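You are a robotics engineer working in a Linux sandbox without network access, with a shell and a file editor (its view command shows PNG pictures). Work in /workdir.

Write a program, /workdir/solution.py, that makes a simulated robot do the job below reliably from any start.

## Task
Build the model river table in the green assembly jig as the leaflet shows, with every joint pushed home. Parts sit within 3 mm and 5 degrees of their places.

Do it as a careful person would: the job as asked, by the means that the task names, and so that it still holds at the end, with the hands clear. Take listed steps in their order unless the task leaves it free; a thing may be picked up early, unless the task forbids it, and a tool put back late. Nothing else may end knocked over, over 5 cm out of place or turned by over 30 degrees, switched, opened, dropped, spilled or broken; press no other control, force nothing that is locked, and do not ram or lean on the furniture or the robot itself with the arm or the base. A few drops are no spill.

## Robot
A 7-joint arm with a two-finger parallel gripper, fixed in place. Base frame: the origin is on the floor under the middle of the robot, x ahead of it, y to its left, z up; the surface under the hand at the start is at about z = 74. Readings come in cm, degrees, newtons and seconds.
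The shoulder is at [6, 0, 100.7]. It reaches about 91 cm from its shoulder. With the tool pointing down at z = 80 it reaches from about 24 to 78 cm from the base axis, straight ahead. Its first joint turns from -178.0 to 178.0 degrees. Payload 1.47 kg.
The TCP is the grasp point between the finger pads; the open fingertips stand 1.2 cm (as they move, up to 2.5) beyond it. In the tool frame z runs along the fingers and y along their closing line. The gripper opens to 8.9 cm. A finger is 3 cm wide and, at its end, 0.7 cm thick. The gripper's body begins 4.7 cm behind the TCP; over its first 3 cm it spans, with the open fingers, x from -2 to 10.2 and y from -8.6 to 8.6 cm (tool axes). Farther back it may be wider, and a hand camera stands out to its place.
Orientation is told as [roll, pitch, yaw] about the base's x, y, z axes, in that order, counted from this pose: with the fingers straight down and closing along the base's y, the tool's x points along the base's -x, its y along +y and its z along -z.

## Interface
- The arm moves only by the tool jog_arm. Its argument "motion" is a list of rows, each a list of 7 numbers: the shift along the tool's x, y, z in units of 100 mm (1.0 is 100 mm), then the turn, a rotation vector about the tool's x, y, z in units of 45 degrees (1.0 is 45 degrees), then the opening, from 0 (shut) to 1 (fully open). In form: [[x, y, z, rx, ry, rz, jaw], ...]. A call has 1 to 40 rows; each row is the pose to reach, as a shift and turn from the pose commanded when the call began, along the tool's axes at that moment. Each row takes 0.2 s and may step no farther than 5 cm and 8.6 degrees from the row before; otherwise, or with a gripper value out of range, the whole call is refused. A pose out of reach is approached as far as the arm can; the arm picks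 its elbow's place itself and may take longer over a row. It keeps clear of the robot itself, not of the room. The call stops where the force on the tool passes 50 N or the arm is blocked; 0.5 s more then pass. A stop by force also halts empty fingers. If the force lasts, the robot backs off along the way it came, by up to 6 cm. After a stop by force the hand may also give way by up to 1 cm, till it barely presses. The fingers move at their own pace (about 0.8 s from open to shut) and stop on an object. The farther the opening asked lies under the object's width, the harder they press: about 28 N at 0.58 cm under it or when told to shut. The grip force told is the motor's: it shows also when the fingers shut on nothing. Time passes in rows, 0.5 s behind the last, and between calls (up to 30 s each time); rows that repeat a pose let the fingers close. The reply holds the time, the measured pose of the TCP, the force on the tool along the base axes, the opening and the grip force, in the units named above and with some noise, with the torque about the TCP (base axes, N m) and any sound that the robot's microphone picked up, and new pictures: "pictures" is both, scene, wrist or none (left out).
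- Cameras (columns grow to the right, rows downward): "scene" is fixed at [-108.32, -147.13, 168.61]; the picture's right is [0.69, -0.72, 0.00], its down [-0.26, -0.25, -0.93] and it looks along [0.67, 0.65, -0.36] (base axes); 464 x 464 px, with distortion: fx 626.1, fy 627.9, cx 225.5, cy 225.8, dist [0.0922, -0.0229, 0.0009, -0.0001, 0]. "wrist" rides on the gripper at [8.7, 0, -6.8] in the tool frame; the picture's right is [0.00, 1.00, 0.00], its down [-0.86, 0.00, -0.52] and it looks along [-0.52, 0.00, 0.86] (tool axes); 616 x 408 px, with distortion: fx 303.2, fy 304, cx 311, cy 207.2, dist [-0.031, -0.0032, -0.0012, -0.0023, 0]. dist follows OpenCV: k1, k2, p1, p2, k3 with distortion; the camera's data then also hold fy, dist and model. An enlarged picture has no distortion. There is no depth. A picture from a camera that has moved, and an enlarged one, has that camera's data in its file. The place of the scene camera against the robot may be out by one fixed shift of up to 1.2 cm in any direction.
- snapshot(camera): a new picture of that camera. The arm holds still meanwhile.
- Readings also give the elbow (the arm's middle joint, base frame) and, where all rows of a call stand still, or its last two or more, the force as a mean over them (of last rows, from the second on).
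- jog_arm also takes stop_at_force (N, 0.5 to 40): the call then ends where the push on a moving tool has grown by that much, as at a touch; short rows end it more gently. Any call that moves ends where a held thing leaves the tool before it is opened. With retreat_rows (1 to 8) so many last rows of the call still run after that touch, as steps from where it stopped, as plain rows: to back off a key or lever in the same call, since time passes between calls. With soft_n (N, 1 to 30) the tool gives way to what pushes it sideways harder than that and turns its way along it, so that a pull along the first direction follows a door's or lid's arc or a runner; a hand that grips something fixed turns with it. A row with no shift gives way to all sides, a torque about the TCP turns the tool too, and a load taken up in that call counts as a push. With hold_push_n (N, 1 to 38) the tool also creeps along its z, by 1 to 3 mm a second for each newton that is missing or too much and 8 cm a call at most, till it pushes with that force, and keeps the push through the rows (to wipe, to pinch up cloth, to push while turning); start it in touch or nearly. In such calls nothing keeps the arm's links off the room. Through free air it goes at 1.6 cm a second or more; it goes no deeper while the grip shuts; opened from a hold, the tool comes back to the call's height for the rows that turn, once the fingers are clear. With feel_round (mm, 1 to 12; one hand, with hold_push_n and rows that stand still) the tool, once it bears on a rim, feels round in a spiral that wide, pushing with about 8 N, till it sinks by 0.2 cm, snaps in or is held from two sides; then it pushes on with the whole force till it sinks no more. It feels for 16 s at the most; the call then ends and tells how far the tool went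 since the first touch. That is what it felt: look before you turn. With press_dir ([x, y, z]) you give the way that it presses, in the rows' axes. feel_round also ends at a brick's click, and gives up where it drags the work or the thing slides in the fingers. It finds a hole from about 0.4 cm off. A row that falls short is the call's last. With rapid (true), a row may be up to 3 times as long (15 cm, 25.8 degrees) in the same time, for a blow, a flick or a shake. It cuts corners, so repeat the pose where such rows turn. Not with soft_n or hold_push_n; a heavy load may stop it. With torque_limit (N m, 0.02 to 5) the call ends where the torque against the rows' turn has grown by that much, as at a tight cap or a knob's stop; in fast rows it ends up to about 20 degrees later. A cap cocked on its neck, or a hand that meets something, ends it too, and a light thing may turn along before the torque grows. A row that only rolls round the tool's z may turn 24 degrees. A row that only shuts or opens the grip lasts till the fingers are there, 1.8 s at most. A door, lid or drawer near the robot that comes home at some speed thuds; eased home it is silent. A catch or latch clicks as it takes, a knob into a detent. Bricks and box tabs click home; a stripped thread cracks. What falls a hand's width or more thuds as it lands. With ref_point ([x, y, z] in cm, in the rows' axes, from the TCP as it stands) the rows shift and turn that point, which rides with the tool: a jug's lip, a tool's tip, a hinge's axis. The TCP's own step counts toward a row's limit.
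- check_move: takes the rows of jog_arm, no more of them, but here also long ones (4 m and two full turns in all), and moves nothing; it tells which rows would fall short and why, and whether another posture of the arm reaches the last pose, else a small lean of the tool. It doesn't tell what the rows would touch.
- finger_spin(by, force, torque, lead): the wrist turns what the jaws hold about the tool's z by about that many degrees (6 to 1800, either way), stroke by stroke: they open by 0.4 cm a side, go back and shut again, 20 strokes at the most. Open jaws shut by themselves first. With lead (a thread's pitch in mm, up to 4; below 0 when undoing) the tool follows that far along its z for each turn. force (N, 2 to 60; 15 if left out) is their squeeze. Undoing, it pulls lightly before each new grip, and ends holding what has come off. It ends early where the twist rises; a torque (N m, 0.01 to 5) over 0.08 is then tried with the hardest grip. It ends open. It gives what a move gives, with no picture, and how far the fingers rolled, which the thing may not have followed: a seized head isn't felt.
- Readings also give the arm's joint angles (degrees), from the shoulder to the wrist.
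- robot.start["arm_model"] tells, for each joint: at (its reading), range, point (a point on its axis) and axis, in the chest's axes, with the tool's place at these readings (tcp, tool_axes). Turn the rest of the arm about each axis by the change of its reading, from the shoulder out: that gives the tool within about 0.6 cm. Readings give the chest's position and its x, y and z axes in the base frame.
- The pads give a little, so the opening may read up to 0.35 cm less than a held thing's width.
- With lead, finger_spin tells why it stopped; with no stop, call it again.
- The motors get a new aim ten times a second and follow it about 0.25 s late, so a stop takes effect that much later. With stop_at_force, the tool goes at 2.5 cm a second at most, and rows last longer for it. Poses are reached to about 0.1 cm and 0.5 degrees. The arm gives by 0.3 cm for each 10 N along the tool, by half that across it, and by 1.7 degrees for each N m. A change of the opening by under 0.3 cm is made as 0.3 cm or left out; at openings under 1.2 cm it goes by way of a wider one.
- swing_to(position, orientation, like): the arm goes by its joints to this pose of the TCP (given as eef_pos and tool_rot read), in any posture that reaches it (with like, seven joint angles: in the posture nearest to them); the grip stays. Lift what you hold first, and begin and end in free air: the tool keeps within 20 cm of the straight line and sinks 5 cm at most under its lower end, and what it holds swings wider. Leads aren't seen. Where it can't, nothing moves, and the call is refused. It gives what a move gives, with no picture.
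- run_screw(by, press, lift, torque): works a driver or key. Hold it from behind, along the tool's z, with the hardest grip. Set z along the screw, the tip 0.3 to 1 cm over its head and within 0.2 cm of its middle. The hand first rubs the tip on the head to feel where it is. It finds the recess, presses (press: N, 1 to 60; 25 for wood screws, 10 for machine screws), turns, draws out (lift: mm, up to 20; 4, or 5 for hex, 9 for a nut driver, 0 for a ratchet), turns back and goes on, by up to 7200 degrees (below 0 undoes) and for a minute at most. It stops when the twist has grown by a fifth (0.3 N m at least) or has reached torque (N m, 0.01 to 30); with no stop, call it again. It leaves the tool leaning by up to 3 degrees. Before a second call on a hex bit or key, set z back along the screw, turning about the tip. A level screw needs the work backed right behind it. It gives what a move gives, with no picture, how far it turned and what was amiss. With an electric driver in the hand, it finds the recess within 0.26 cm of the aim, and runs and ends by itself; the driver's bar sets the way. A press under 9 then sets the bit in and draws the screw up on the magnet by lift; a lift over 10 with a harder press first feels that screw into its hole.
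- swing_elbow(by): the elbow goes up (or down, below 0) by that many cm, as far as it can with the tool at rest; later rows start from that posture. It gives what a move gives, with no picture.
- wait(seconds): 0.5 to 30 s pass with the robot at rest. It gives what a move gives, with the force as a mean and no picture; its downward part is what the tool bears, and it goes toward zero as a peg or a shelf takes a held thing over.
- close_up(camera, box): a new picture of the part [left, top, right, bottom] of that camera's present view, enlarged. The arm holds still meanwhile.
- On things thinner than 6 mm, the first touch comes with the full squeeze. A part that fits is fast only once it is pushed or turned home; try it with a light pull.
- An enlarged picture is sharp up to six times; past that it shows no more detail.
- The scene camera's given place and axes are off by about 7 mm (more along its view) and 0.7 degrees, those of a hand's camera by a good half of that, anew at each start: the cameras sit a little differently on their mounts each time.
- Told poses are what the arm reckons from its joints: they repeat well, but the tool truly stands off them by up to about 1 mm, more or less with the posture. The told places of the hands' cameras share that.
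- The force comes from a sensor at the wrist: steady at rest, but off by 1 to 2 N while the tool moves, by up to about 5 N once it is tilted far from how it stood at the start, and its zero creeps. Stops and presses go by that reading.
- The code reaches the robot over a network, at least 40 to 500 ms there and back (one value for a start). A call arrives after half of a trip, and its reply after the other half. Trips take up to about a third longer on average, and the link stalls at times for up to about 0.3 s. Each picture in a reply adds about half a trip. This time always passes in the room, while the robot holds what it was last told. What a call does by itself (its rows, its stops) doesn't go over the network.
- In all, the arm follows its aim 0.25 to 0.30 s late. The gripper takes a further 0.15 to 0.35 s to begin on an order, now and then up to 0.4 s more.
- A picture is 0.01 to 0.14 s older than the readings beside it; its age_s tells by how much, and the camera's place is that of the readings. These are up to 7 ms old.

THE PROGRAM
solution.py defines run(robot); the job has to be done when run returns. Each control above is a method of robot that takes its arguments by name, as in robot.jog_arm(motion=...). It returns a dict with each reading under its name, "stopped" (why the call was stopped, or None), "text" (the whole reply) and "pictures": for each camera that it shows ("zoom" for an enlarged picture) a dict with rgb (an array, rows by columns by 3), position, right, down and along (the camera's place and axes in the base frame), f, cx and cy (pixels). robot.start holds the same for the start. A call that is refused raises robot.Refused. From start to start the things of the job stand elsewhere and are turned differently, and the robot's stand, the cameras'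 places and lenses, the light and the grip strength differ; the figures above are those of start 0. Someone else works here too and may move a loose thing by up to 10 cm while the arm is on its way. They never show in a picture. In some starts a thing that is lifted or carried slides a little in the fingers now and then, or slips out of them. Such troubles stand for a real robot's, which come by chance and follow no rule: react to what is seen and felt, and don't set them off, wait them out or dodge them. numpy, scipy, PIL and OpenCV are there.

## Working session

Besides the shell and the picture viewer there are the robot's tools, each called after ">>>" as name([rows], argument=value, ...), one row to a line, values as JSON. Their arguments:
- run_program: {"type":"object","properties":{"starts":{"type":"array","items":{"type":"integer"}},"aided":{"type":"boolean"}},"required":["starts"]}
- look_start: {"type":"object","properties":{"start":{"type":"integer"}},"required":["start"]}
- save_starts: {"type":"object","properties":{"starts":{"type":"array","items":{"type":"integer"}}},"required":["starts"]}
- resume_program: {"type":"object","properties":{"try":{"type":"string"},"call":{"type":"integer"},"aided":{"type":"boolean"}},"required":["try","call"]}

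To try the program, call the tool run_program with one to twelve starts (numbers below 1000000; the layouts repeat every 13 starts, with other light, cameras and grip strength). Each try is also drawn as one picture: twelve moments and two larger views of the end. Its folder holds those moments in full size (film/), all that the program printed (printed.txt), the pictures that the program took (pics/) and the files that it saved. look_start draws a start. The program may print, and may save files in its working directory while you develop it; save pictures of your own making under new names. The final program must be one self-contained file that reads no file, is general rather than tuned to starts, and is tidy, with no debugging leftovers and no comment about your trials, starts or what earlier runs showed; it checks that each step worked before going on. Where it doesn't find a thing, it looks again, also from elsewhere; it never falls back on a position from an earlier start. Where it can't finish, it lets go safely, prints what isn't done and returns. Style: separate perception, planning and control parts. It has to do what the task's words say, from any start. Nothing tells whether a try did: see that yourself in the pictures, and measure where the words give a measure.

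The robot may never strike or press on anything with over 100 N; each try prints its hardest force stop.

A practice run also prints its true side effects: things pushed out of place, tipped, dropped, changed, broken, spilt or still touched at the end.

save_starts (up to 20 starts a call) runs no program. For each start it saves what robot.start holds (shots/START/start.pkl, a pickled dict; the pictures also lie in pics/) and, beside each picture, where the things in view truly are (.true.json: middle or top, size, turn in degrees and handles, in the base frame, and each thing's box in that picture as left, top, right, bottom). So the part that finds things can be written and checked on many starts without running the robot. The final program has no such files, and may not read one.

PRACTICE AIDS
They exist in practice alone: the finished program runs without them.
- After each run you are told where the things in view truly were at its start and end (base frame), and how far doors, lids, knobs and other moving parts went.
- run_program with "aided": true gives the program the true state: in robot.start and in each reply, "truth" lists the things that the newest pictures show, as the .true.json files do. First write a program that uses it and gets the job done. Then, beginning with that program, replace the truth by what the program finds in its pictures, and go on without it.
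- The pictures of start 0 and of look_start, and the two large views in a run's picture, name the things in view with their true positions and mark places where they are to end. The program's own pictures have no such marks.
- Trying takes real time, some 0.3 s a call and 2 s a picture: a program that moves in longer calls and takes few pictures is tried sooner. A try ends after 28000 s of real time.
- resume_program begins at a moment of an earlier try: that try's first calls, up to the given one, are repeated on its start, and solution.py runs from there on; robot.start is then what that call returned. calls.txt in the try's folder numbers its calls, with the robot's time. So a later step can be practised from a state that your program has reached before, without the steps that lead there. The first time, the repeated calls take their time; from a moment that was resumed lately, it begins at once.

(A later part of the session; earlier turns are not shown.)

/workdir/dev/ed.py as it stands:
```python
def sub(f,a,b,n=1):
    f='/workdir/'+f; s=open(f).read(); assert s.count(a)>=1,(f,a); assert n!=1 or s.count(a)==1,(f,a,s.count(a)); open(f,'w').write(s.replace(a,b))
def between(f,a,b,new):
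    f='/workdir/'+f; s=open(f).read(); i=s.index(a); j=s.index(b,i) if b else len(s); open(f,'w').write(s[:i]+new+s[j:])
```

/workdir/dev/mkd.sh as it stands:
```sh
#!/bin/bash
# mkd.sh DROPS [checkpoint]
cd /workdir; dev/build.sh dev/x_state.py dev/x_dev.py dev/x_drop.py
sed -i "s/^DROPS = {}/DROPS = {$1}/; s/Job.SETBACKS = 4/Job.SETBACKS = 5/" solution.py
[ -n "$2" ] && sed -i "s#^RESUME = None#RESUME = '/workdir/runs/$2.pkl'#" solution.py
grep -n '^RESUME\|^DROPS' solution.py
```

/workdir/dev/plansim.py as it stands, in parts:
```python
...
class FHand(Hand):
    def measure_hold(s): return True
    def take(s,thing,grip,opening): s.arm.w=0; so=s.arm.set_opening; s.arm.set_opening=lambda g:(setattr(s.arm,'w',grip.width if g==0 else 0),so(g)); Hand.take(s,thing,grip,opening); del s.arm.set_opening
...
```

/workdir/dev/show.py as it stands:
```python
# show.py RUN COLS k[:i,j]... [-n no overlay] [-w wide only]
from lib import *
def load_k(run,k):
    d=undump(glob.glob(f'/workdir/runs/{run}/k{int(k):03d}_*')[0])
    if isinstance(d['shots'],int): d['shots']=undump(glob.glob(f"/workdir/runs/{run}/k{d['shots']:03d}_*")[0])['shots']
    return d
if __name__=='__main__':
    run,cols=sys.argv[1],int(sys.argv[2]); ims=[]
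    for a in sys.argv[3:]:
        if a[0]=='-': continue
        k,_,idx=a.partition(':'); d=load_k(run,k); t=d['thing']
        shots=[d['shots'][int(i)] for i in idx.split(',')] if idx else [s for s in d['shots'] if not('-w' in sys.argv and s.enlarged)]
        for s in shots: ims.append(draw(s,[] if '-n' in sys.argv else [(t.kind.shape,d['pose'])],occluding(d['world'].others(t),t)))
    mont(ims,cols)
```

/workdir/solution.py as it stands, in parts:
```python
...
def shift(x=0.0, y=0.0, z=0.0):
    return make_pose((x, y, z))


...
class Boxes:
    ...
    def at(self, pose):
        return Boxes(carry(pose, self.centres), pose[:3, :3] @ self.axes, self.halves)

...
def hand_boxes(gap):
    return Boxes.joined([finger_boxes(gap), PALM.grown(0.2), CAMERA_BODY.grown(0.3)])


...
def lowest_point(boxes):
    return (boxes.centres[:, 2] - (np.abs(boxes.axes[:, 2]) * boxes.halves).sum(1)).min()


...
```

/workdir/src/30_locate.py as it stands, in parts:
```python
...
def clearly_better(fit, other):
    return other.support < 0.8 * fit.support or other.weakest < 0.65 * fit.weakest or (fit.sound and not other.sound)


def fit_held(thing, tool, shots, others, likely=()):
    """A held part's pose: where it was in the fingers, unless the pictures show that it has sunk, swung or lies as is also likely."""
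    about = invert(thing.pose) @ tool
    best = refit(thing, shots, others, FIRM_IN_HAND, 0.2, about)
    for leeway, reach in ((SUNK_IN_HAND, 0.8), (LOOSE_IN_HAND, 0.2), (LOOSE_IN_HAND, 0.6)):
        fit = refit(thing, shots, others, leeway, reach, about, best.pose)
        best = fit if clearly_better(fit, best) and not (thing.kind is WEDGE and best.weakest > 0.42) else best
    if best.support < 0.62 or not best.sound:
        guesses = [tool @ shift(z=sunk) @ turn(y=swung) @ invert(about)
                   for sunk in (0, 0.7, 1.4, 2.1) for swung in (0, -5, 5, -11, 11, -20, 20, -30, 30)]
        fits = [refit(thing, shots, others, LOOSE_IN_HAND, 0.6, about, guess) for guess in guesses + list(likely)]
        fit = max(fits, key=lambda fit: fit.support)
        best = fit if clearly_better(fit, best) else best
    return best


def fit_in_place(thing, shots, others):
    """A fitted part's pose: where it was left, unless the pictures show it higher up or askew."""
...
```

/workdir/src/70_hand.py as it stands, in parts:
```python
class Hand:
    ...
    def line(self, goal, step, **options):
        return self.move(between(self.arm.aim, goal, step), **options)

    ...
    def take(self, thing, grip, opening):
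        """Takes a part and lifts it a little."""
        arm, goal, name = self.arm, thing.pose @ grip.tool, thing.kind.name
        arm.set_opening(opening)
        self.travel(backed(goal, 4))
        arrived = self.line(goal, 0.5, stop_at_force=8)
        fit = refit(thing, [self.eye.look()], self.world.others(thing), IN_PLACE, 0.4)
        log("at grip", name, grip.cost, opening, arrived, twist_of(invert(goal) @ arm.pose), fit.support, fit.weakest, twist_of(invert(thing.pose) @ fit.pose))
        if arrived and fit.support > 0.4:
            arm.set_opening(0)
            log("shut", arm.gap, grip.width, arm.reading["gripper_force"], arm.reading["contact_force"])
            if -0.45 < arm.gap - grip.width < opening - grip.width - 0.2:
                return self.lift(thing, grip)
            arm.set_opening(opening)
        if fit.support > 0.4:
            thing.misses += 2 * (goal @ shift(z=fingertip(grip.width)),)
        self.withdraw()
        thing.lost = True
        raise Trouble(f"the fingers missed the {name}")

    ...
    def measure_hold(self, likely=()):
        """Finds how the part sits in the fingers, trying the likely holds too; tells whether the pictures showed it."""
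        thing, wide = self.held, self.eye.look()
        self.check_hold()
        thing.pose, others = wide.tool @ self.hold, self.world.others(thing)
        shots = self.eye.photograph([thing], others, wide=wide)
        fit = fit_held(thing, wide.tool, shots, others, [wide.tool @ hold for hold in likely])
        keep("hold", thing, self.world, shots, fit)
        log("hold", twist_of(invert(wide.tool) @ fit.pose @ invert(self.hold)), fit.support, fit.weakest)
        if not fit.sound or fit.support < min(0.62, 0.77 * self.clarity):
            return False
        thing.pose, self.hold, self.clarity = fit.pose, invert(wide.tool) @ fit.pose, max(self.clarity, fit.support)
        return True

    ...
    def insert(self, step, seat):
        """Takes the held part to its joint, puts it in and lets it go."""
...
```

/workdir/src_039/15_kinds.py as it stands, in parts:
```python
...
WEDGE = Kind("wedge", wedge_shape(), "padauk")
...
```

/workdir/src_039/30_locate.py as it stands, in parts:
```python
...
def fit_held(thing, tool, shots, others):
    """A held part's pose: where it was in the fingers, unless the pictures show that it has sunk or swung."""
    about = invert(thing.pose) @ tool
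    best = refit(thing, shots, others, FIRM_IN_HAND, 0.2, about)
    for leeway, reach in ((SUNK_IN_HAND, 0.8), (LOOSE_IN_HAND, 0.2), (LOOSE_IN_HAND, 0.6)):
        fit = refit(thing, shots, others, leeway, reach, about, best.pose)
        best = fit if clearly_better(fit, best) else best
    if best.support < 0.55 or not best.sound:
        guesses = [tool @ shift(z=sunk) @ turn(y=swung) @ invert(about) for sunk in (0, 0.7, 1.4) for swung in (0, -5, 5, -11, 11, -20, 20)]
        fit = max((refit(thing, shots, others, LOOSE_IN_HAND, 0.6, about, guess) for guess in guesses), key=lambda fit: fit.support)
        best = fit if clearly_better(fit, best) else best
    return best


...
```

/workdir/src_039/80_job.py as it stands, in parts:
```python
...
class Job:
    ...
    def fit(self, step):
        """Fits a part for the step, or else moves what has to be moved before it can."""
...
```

```bash
cd /workdir && python3 - <<'E'
import sys; sys.path.insert(0,'dev')
from ed import *
f='src/30_locate.py'
sub(f,"    if best.support < 0.62 or not best.sound:\n","    if best.support < 0.55 or not best.sound:\n")
sub(f," and not (thing.kind is WEDGE and best.weakest > 0.42) else best"," else best")
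sub(f,'''FIRM_IN_HAND, 0.2, about)
''','''FIRM_IN_HAND, 0.2, about)
    if thing.kind is WEDGE and best.sound and best.weakest > 0.42:
        return best             # seen from one side only, so small a part would also fit a little nearer, on its bevels
''')
sub(f,"fit = max(fits, key=lambda fit: fit.support)\n        best = fit if clearly_better(fit, best) else best\n    return best\n\n\ndef fit_in_place","fit = max(fits, key=lambda fit: fit.support + fit.weakest)\n        best = fit if clearly_better(fit, best) else best\n    return best\n\n\ndef fit_in_place")
E
cd dev; python3 t.py r & python3 t.py w; wait
```

```text
038 29/k048 wedge firm 0.79 0.60 final 0.79 0.60 [-0.   -0.01  0.    0.01 -0.    0.01] was [-0.13 -0.01  0.11  0.   -0.34  0.02]
038 37/k058 wedge firm 0.60 0.43 final 0.60 0.43 [-0.04  0.02 -0.03 -0.01  0.02 -0.01] was [-0.36 -0.02  0.14  0.12 -2.2  -0.27]
038 37/k061 wedge firm 0.47 0.18 final 0.88 0.82 [ 0.2  -0.05 -0.3  -0.06  1.92 -0.15] was [ 0.2  -0.05 -0.3  -0.06  1.92 -0.15]
038 37/k064 wedge firm 0.34 0.14 final 0.71 0.63 [-0.01  0.   -0.19  0.06 -0.    0.02] was [-0.01  0.   -0.19  0.06 -0.    0.02]
038 37/k065 wedge firm 0.70 0.65 final 0.70 0.65 [ 0.01  0.    0.01  0.01 -0.01 -0.01] was [ 0.17  0.06 -0.05  0.08  2.33  0.09]
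038 37/k067 wedge firm 0.61 0.61 final 0.61 0.61 [-0.03  0.06 -0.01 -0.02 -0.02  0.05] was [ 0.1   0.09 -0.44  0.09  2.5   0.07]
038 37/k073 wedge firm 0.33 0.17 final 0.70 0.60 [-0.02  0.01 -0.18  0.03 -0.01  0.04] was [-0.02  0.01 -0.18  0.03 -0.01  0.04]
038 37/k076 wedge firm 0.50 0.29 final 0.87 0.76 [ 0.19  0.07 -0.32  0.12  1.77  0.14] was [ 0.19  0.07 -0.32  0.12  1.77  0.14]
039 31/k078 wedge firm 0.61 0.54 final 0.61 0.54 [-0.06  0.01 -0.03 -0.07 -0.02  0.67] was [-0.76  0.01  0.57 -0.06  4.1   0.31]
039 37/k056 wedge firm 0.26 0.21 final 0.84 0.82 [-0.    0.    0.31 -0.01 -0.   -0.02] was [-0.    0.    0.31 -0.01 -0.   -0.02]
039 37/k069 wedge firm 0.66 0.55 final 0.66 0.55 [-0.01 -0.   -0.    0.01 -0.    0.01] was [ 0.07 -0.01 -0.13  0.02  1.41  0.01]
039 39/k048 wedge firm 0.60 0.58 final 0.60 0.58 [ 0.01 -0.    0.02 -0.    0.01  0.08] was [-0.11 -0.01  0.22  0.03 -0.65 -0.  ]
039 40/k044 wedge firm 0.53 0.44 final 0.53 0.44 [-0.    0.01  0.   -0.02 -0.    0.09] was [-0.09 -0.    0.19 -0.03 -0.51  0.23]
039 40/k047 wedge firm 0.35 0.21 final 0.90 0.88 [ 0.    0.01  0.25 -0.03  0.01 -0.04] was [ 0.    0.01  0.25 -0.03  0.01 -0.04]
039 42/k067 wedge firm 0.48 0.45 final 0.48 0.45 [ 0.   -0.    0.01 -0.    0.01  0.03] was [-0.09  0.01  0.12 -0.02 -0.23  0.05]
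039 43/k046 wedge firm 0.63 0.50 final 0.63 0.50 [ 0.02 -0.02  0.02  0.03  0.02 -0.03] was [-0.11 -0.04  0.16  0.07 -0.26 -0.1 ]
039 43/k050 wedge firm 0.66 0.53 final 0.66 0.53 [ 0.02 -0.    0.02 -0.01  0.02  0.22] was [-0.13 -0.03  0.22  0.03 -1.04  0.18]
039 43/k066 wedge firm 0.64 0.56 final 0.64 0.56 [ 0.04  0.01  0.03 -0.03  0.03  0.14] was [-0.2  -0.02  0.48  0.04 -4.1  -0.07]
039 43/k070 wedge firm 0.68 0.58 final 0.68 0.58 [ 0.03  0.    0.02 -0.    0.03  0.01] was [-0.19 -0.02  0.46  0.1  -4.1  -0.41]
039 43/k074 wedge firm 0.65 0.52 final 0.65 0.52 [ 0.01 -0.    0.01 -0.02  0.01  0.23] was [-0.26 -0.04  0.47  0.01 -4.15  0.35]
039 43/k078 wedge firm 0.69 0.52 final 0.69 0.52 [ 0.   -0.01  0.   -0.01  0.    0.21] was [-0.26 -0.03  0.24  0.04 -0.51  0.06]
039 43/k082 wedge firm 0.49 0.38 final 0.67 0.47 [-0.04  0.01 -0.15  0.01  0.   -0.26] was [-0.04  0.01 -0.15  0.01  0.   -0.26]
039 45/k082 wedge firm 0.61 0.25 final 0.97 0.86 [-0.29  0.01  0.52  0.06 -2.6  -0.16] was [-0.29  0.01  0.52  0.06 -2.6  -0.16]
039 49/k068 wedge firm 0.69 0.59 final 0.69 0.59 [ 0.09 -0.    0.04  0.02  0.05 -0.19] was [-0.08 -0.01  0.34 -0.02 -1.68  0.18]
126 0.9050633 0.7985693344931193 [-0.047  0.103  0.138 -0.041  0.08   0.395] [-0.066  0.062  0.11   0.005  0.083 12.312] 3.6567487716674805
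132 0.8717949 0.7454168234841747 [-0.043  0.04   0.156  0.049 -0.034  0.346] [-0.006  0.018  0.103  0.06  -0.085 12.37 ] 3.488891124725342
136 0.9235669 0.8580530620891104 [ 0.098 -0.025  0.197 -0.045 -0.003  0.366] [ 0.064  0.017  0.119 -0.077 -0.027 12.294] 3.5529098510742188
20 0.53834516 0.3429993966969794 [ 0.056 -0.033 -0.022 -0.059 32.945 -0.373] 3.46172833442688
59 0.63904285 0.37835282034785966 [ 0.533  0.016  1.212 -0.144 21.152 -0.601] 2.7509679794311523
```

```bash
cd /workdir/dev; sed -i 's/def measure_hold(s): return True/def measure_hold(s,likely=()): return True/' plansim.py; nproc; (python3 plansim.py 0 1 2 3 4 5 6 > /tmp/p1.txt 2>&1 &  python3 plansim.py 7 8 9 10 11 12 > /tmp/p2.txt 2>&1; wait); cat /tmp/p1.txt /tmp/p2.txt
```

```text
2
0 True [] 11
1 True [] 12
2 True [] 12
3 True [('walnut half', 1)] 16
4 True [('bearer', 1), ('bearer', 1), ('walnut half', 1)] 23
5 True [('foot', 1), ('leg', 1), ('leg', 1)] 90
6 True [] 12
7 True [] 11
8 True [] 11
9 True [] 11
10 True [('bearer', 1)] 20
11 True [] 12
12 True [('foot', 1)] 14
```

```bash
cd /workdir && python3 - <<'E'
import sys; sys.path.insert(0,'dev')
from ed import *
f='src/30_locate.py'
sub(f,'''def fit_held(thing, tool, shots, others, likely=()):
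    """A held part's pose: where it was in the fingers, unless the pictures show that it has sunk, swung or lies as is also likely."""
''','''def fit_held(thing, tool, shots, others, least, likely):
    """A held part's pose: where it was in the fingers, unless the pictures show that it has sunk or swung.

    A right pose should have the support `least`; failing that, the `likely` poses are tried too.
    """
''')
sub(f,"if thing.kind is WEDGE and best.sound and best.weakest > 0.42:","if thing.kind is WEDGE and best.support > least and best.weakest > 0.42:")
sub(f,"if best.support < 0.55 or not best.sound:\n        guesses = [tool","if best.support < max(least, 0.55) or not best.sound:\n        guesses = [tool")
sub(f,"guesses + list(likely)]","guesses + likely]")
f='src/70_hand.py'
sub(f,'''        fit = fit_held(thing, wide.tool, shots, others, [wide.tool''','''        least = np.clip(0.77 * self.clarity, 0.45, 0.62)
        fit = fit_held(thing, wide.tool, shots, others, least, [wide.tool''')
sub(f,"fit.support < min(0.62, 0.77 * self.clarity):","fit.support < least:")
E
sed -n 200,256p runs/039_start45/log.txt | cut -c1-170; cd dev; python3 show.py 039_start45 3 80:0 82:0 82:1 84:0 87:0 87:2
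```

```text
RESULT DROPPED wedge at [46.46 49.34 93.53]
Setback: the wedge slipped out of the fingers.
[c964]
loose walnut half 0.82 0.67 304.75 0.22
loose slotted block 0.85 0.78 400.8 0.03
[k69] search wedge 6 [np.float32(0.8)] [0.81 0.8  0.8  0.55 0.54 0.54 0.54 0.33]
[k70] found [ 42.23  54.39  74.22 -89.35 -12.71  12.71] [-0. -1. -0.] 0.66 0.53
[c1016]
[k71] inspect foot [ 0.05  0.07 -0.06  0.25 -0.03  0.18] 0.82 0.77 114.0 0.01
[k72] inspect foot [-0.06  0.08 -0.05  0.3   0.16  0.17] 0.82 0.74 106.4 0.01
[k73] inspect foot rail [ 0.    0.03 -0.05 -0.12  0.02  0.02] 0.87 0.56 277.6 0.01
[k74] inspect leg [ 0.06  0.08 -0.03  0.06 -0.2   0.45] 0.69 0.58 261.8 0.01
[k75] inspect leg [-0.09  0.04  0.01 -0.09  0.08  0.36] 0.69 0.56 155.2 0.01
[k76] inspect stretcher [-0.01  0.04 -0.    1.48  0.06  0.23] 0.71 0.52 244.4 0.01
[k77] inspect wedge [-0.12  0.12  0.11  1.79 -1.81  0.36] 0.63 0.42 31.8 0.02
[c1047]
==== relocate wedge t 1988.1
[k78] sight wedge [ 0.06 -0.11 -0.01  0.01 -1.24 -0.01] 0.89 0.83
clasp 10.83 4.33 [ 0.54 -0.4  -0.74] [-0.54 -2.76  4.65]
at grip wedge 10.83 4.33 True [-0.04  0.06 -0.02 -0.02  0.    0.25] 0.8 0.7 [0.02 0.05 0.   0.14 0.47 0.01]
shut 0.0 1.53 15.1 [-0.1, -0.3, -0.5]
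Setback: the fingers missed the wedge.
[c1063]
loose walnut half 0.8 0.7 488.0 0.05
loose slotted block 0.83 0.67 306.6 0.02
[k79] search wedge 6 [np.float32(0.8)] [0.87 0.87 0.61 0.37 0.34 0.23]
[k80] found [ 43.22  53.46  74.18 -89.18 -14.27  14.27] [-0. -1. -0.] 0.68 0.45
[c1117]
==== relocate wedge t 2144.4
[k81] sight wedge [ 0.01 -0.14 -0.08  0.   -0.19 -0.01] 0.78 0.61
clasp 34.0 3.15 [ 0.  0. -1.] [-0.   -2.36  2.6 ]
at grip wedge 34.0 3.15 True [-0.02  0.01 -0.   -0.    0.1   0.07] 0.67 0.36 [ 0.04  0.08 -0.   -0.52 -0.04 -0.31]
shut 1.51 1.35 25.7 [-0.5, -0.3, 0.3]
[k82] hold [-0.29  0.01  0.52  0.06 -2.6  -0.16] 0.97 0.86
stopped: stopped in row 14: the force on the tool changed by as much as was asked; the commanded pose now lies on the row's line, as far along as the tool got 0.04 0.12 [
Setback: the wedge is not held well.
[c1137]
loose walnut half 0.8 0.69 456.25 0.02
loose slotted block 0.85 0.71 326.7 0.02
[k83] search wedge 6 [np.float32(0.8)] [0.84 0.58 0.36 0.22]
[k84] found [ 43.18  53.4   74.18 -89.21 -13.97  13.99] [-0. -1. -0.] 0.68 0.44
[c1191]
==== drag wedge [ 1.99 -0.21] [ 0.  0. -1.] t 2294.0
stopped: stopped in row 13: the force on the tool changed by as much as was asked; the commanded pose now lies on the row's line, as far along as the tool got 1.07 0.28 [
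touch [-0.01  0.   -0.07  0.2  -0.   -0.2 ] [-0.8, -0.5, 0.8]
dragged [-0.11 -0.01 -0.05  0.2  -0.   -0.2 ] [-2.7, 0.1, 5.1]
[c1199]
loose walnut half 0.79 0.69 400.25 0.02
loose slotted block 0.88 0.81 351.3 0.03
[k85] search wedge 6 [np.float32(0.8)] [0.82 0.82 0.58 0.34 0.33 0.26]
[k86] found [ 44.29  53.3   74.18 -89.2  -14.04  14.06] [-0. -1. -0.] 0.69 0.55
[c1253]
Setback: the hand can't get at the wedge.
[c1253]
Not done: fitting a wedge, fitting a bearer, fitting a bearer, fitting a walnut half, fitting a walnut half, fitting a river
cpu 306 MB 367Traceback (most recent call last):
  File "/workdir/dev/show.py", line 11, in <module>
    k,_,idx=a.partition(':'); d=load_k(run,k); t=d['thing']
                                ~~~~~~^^^^^^^
  File "/workdir/dev/show.py", line 4, in load_k
    d=undump(glob.glob(f'/workdir/runs/{run}/k{int(k):03d}_*')[0])
             ~~~~~~~~~~~~~~~~~~~~~~~~~~~~~~~~~~~~~~~~~~~~~~~~~^^^
IndexError: list index out of range
```

View /workdir/dev/a.png

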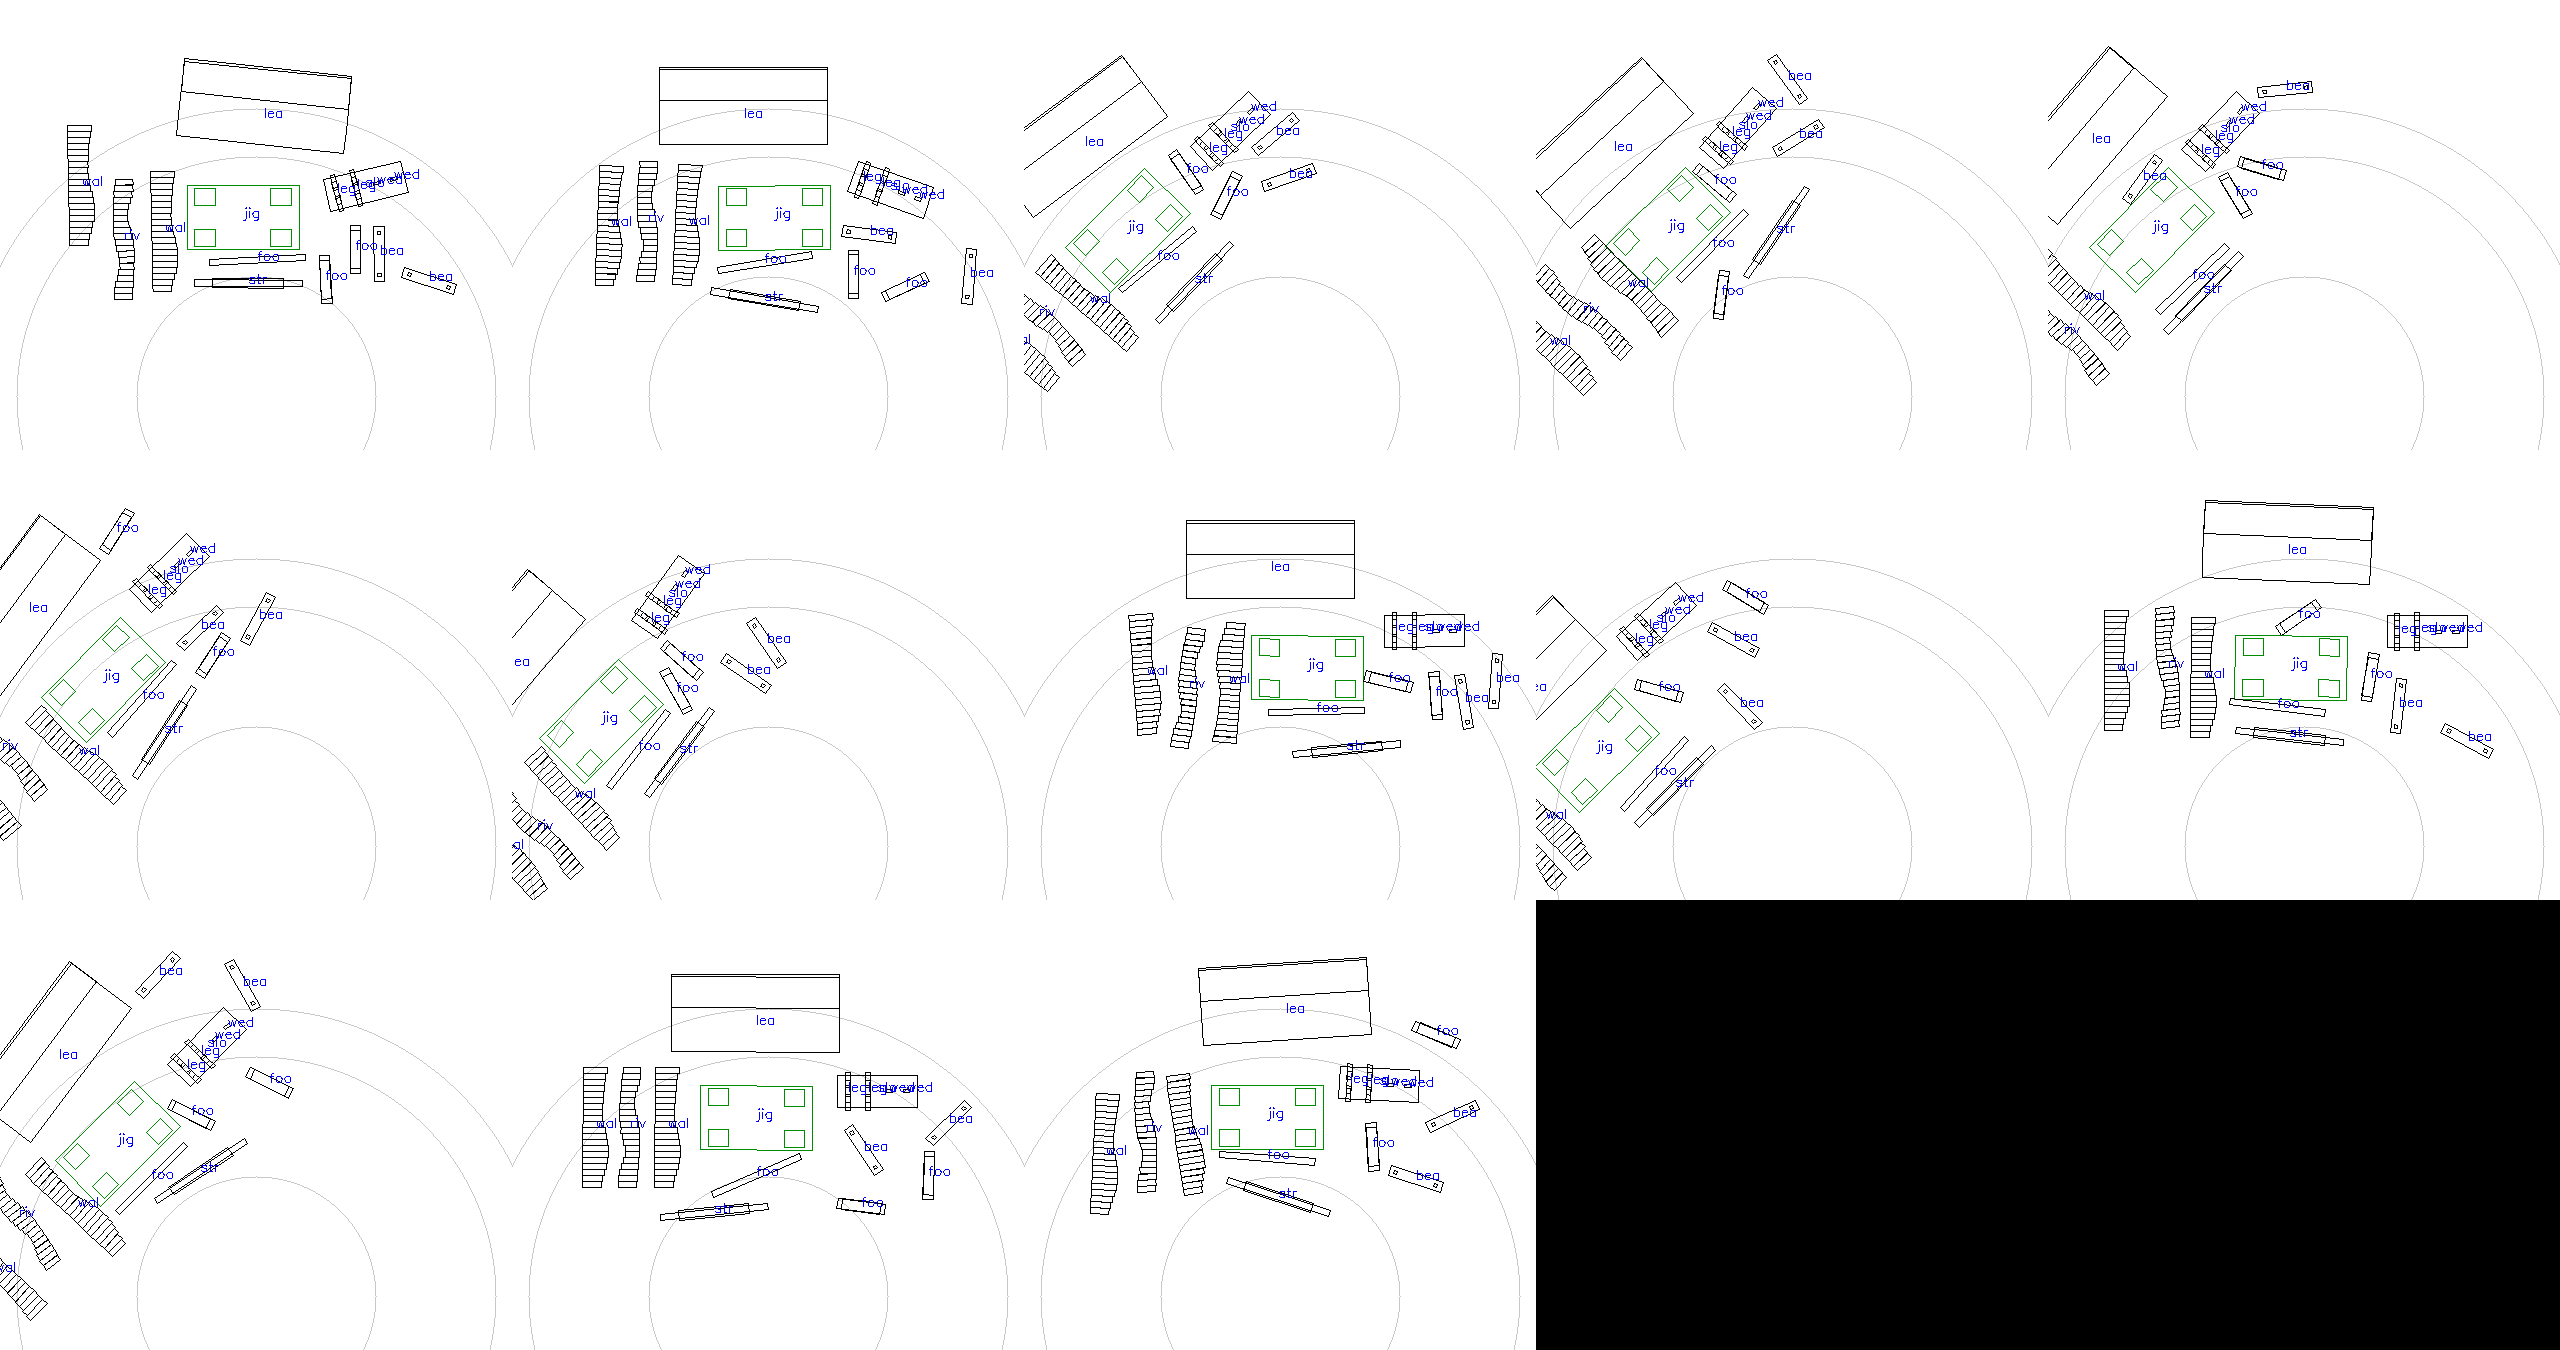

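```bash
cd /workdir && python3 - <<'E'
import sys; sys.path.insert(0,'dev')
from ed import *
f='src/70_hand.py'
sub(f,'''        arrived = self.line(goal, 0.5, stop_at_force=8)
''','''        arrived = self.line(goal, 0.5, stop_at_force=8)
        if arrived and thing.kind is WEDGE and lowest_point(hand_boxes(grip.width).at(goal)) < lowest_point(thing.boxes) + 0.3:
            self.line(shift(z=-0.3) @ goal, 0.1, stop_at_force=3)       # it lies so flat that the fingertips feel for the bench
''')
E
dev/mkd.sh ""; sed -i 's/Job.SETBACKS = 5/Job.SETBACKS = 6/' solution.py; cd dev; python3 plansim.py 0; python3 dropsim.py 0 6
```

```text
2576 solution.py
2539:RESUME = None
2553:DROPS = {}   # step index -> share of the way
0 True [] 10
0 lay 3 k 8 bearer up [ 0. -1.  0.] gap 23.7 True moves 2 drags 0 [('walnut half', 1)] 8
1 lay 7 k 6 wedge up [ 0. -1.  0.] gap 4.8 True moves 1 drags 0 [] 2
2 lay 3 k 3 leg up [0. 1. 0.] gap -0.0 True moves 1 drags 0 [('walnut half', 1)] 5
3 lay 3 k 1 foot up [0. 1. 0.] gap 5.1 True moves 2 drags 0 [('walnut half', 1)] 6
4 lay 11 k 12 river up [0. 0. 1.] gap 8.3 True moves 0 drags 0 [] 0
5 lay 9 k 10 walnut half up [ 0.  0. -1.] gap 0.0 True moves 2 drags 0 [] 9
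```

```bash
cd /workdir; ls; wc -l src/*.py solution.py; cat dev/mkd.sh; cat dev/summ.sh
```

```text
dev
pics
runs
shots
solution.py
src
src_039
start0
   155 src/00_head.py
   239 src/10_models.py
    22 src/15_kinds.py
   198 src/20_vision.py
   154 src/25_detect.py
   255 src/30_locate.py
    62 src/40_kinematics.py
   658 src/45_plan.py
    82 src/60_arm.py
    47 src/65_eye.py
   257 src/70_hand.py
   214 src/75_scout.py
   130 src/80_job.py
     8 src/90_run.py
  2576 solution.py
  5057 total
#!/bin/bash
# mkd.sh DROPS [checkpoint]
cd /workdir; dev/build.sh dev/x_state.py dev/x_dev.py dev/x_drop.py
sed -i "s/^DROPS = {}/DROPS = {$1}/; s/Job.SETBACKS = 4/Job.SETBACKS = 5/" solution.py
[ -n "$2" ] && sed -i "s#^RESUME = None#RESUME = '/workdir/runs/$2.pkl'#" solution.py
grep -n '^RESUME\|^DROPS' solution.py
#!/bin/bash
cd /workdir; for r in runs/$1*; do echo -n "${r#runs/}: "; awk '/^==== /{printf " |%s",($2=="step"?$3:substr($2,1,1) substr($3,1,2))} /^down /{if($2>0.15)printf " %s",$2} /^pushed/{printf "p%s",$2} /^pressed/{printf " P"} /^wedge down/{printf " %s",substr($3,1,1)} /^Setback/{printf " SB"} /^spot None/{printf " none"} /^The table/{printf " BUILT"}' $r/log.txt; echo; done
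```

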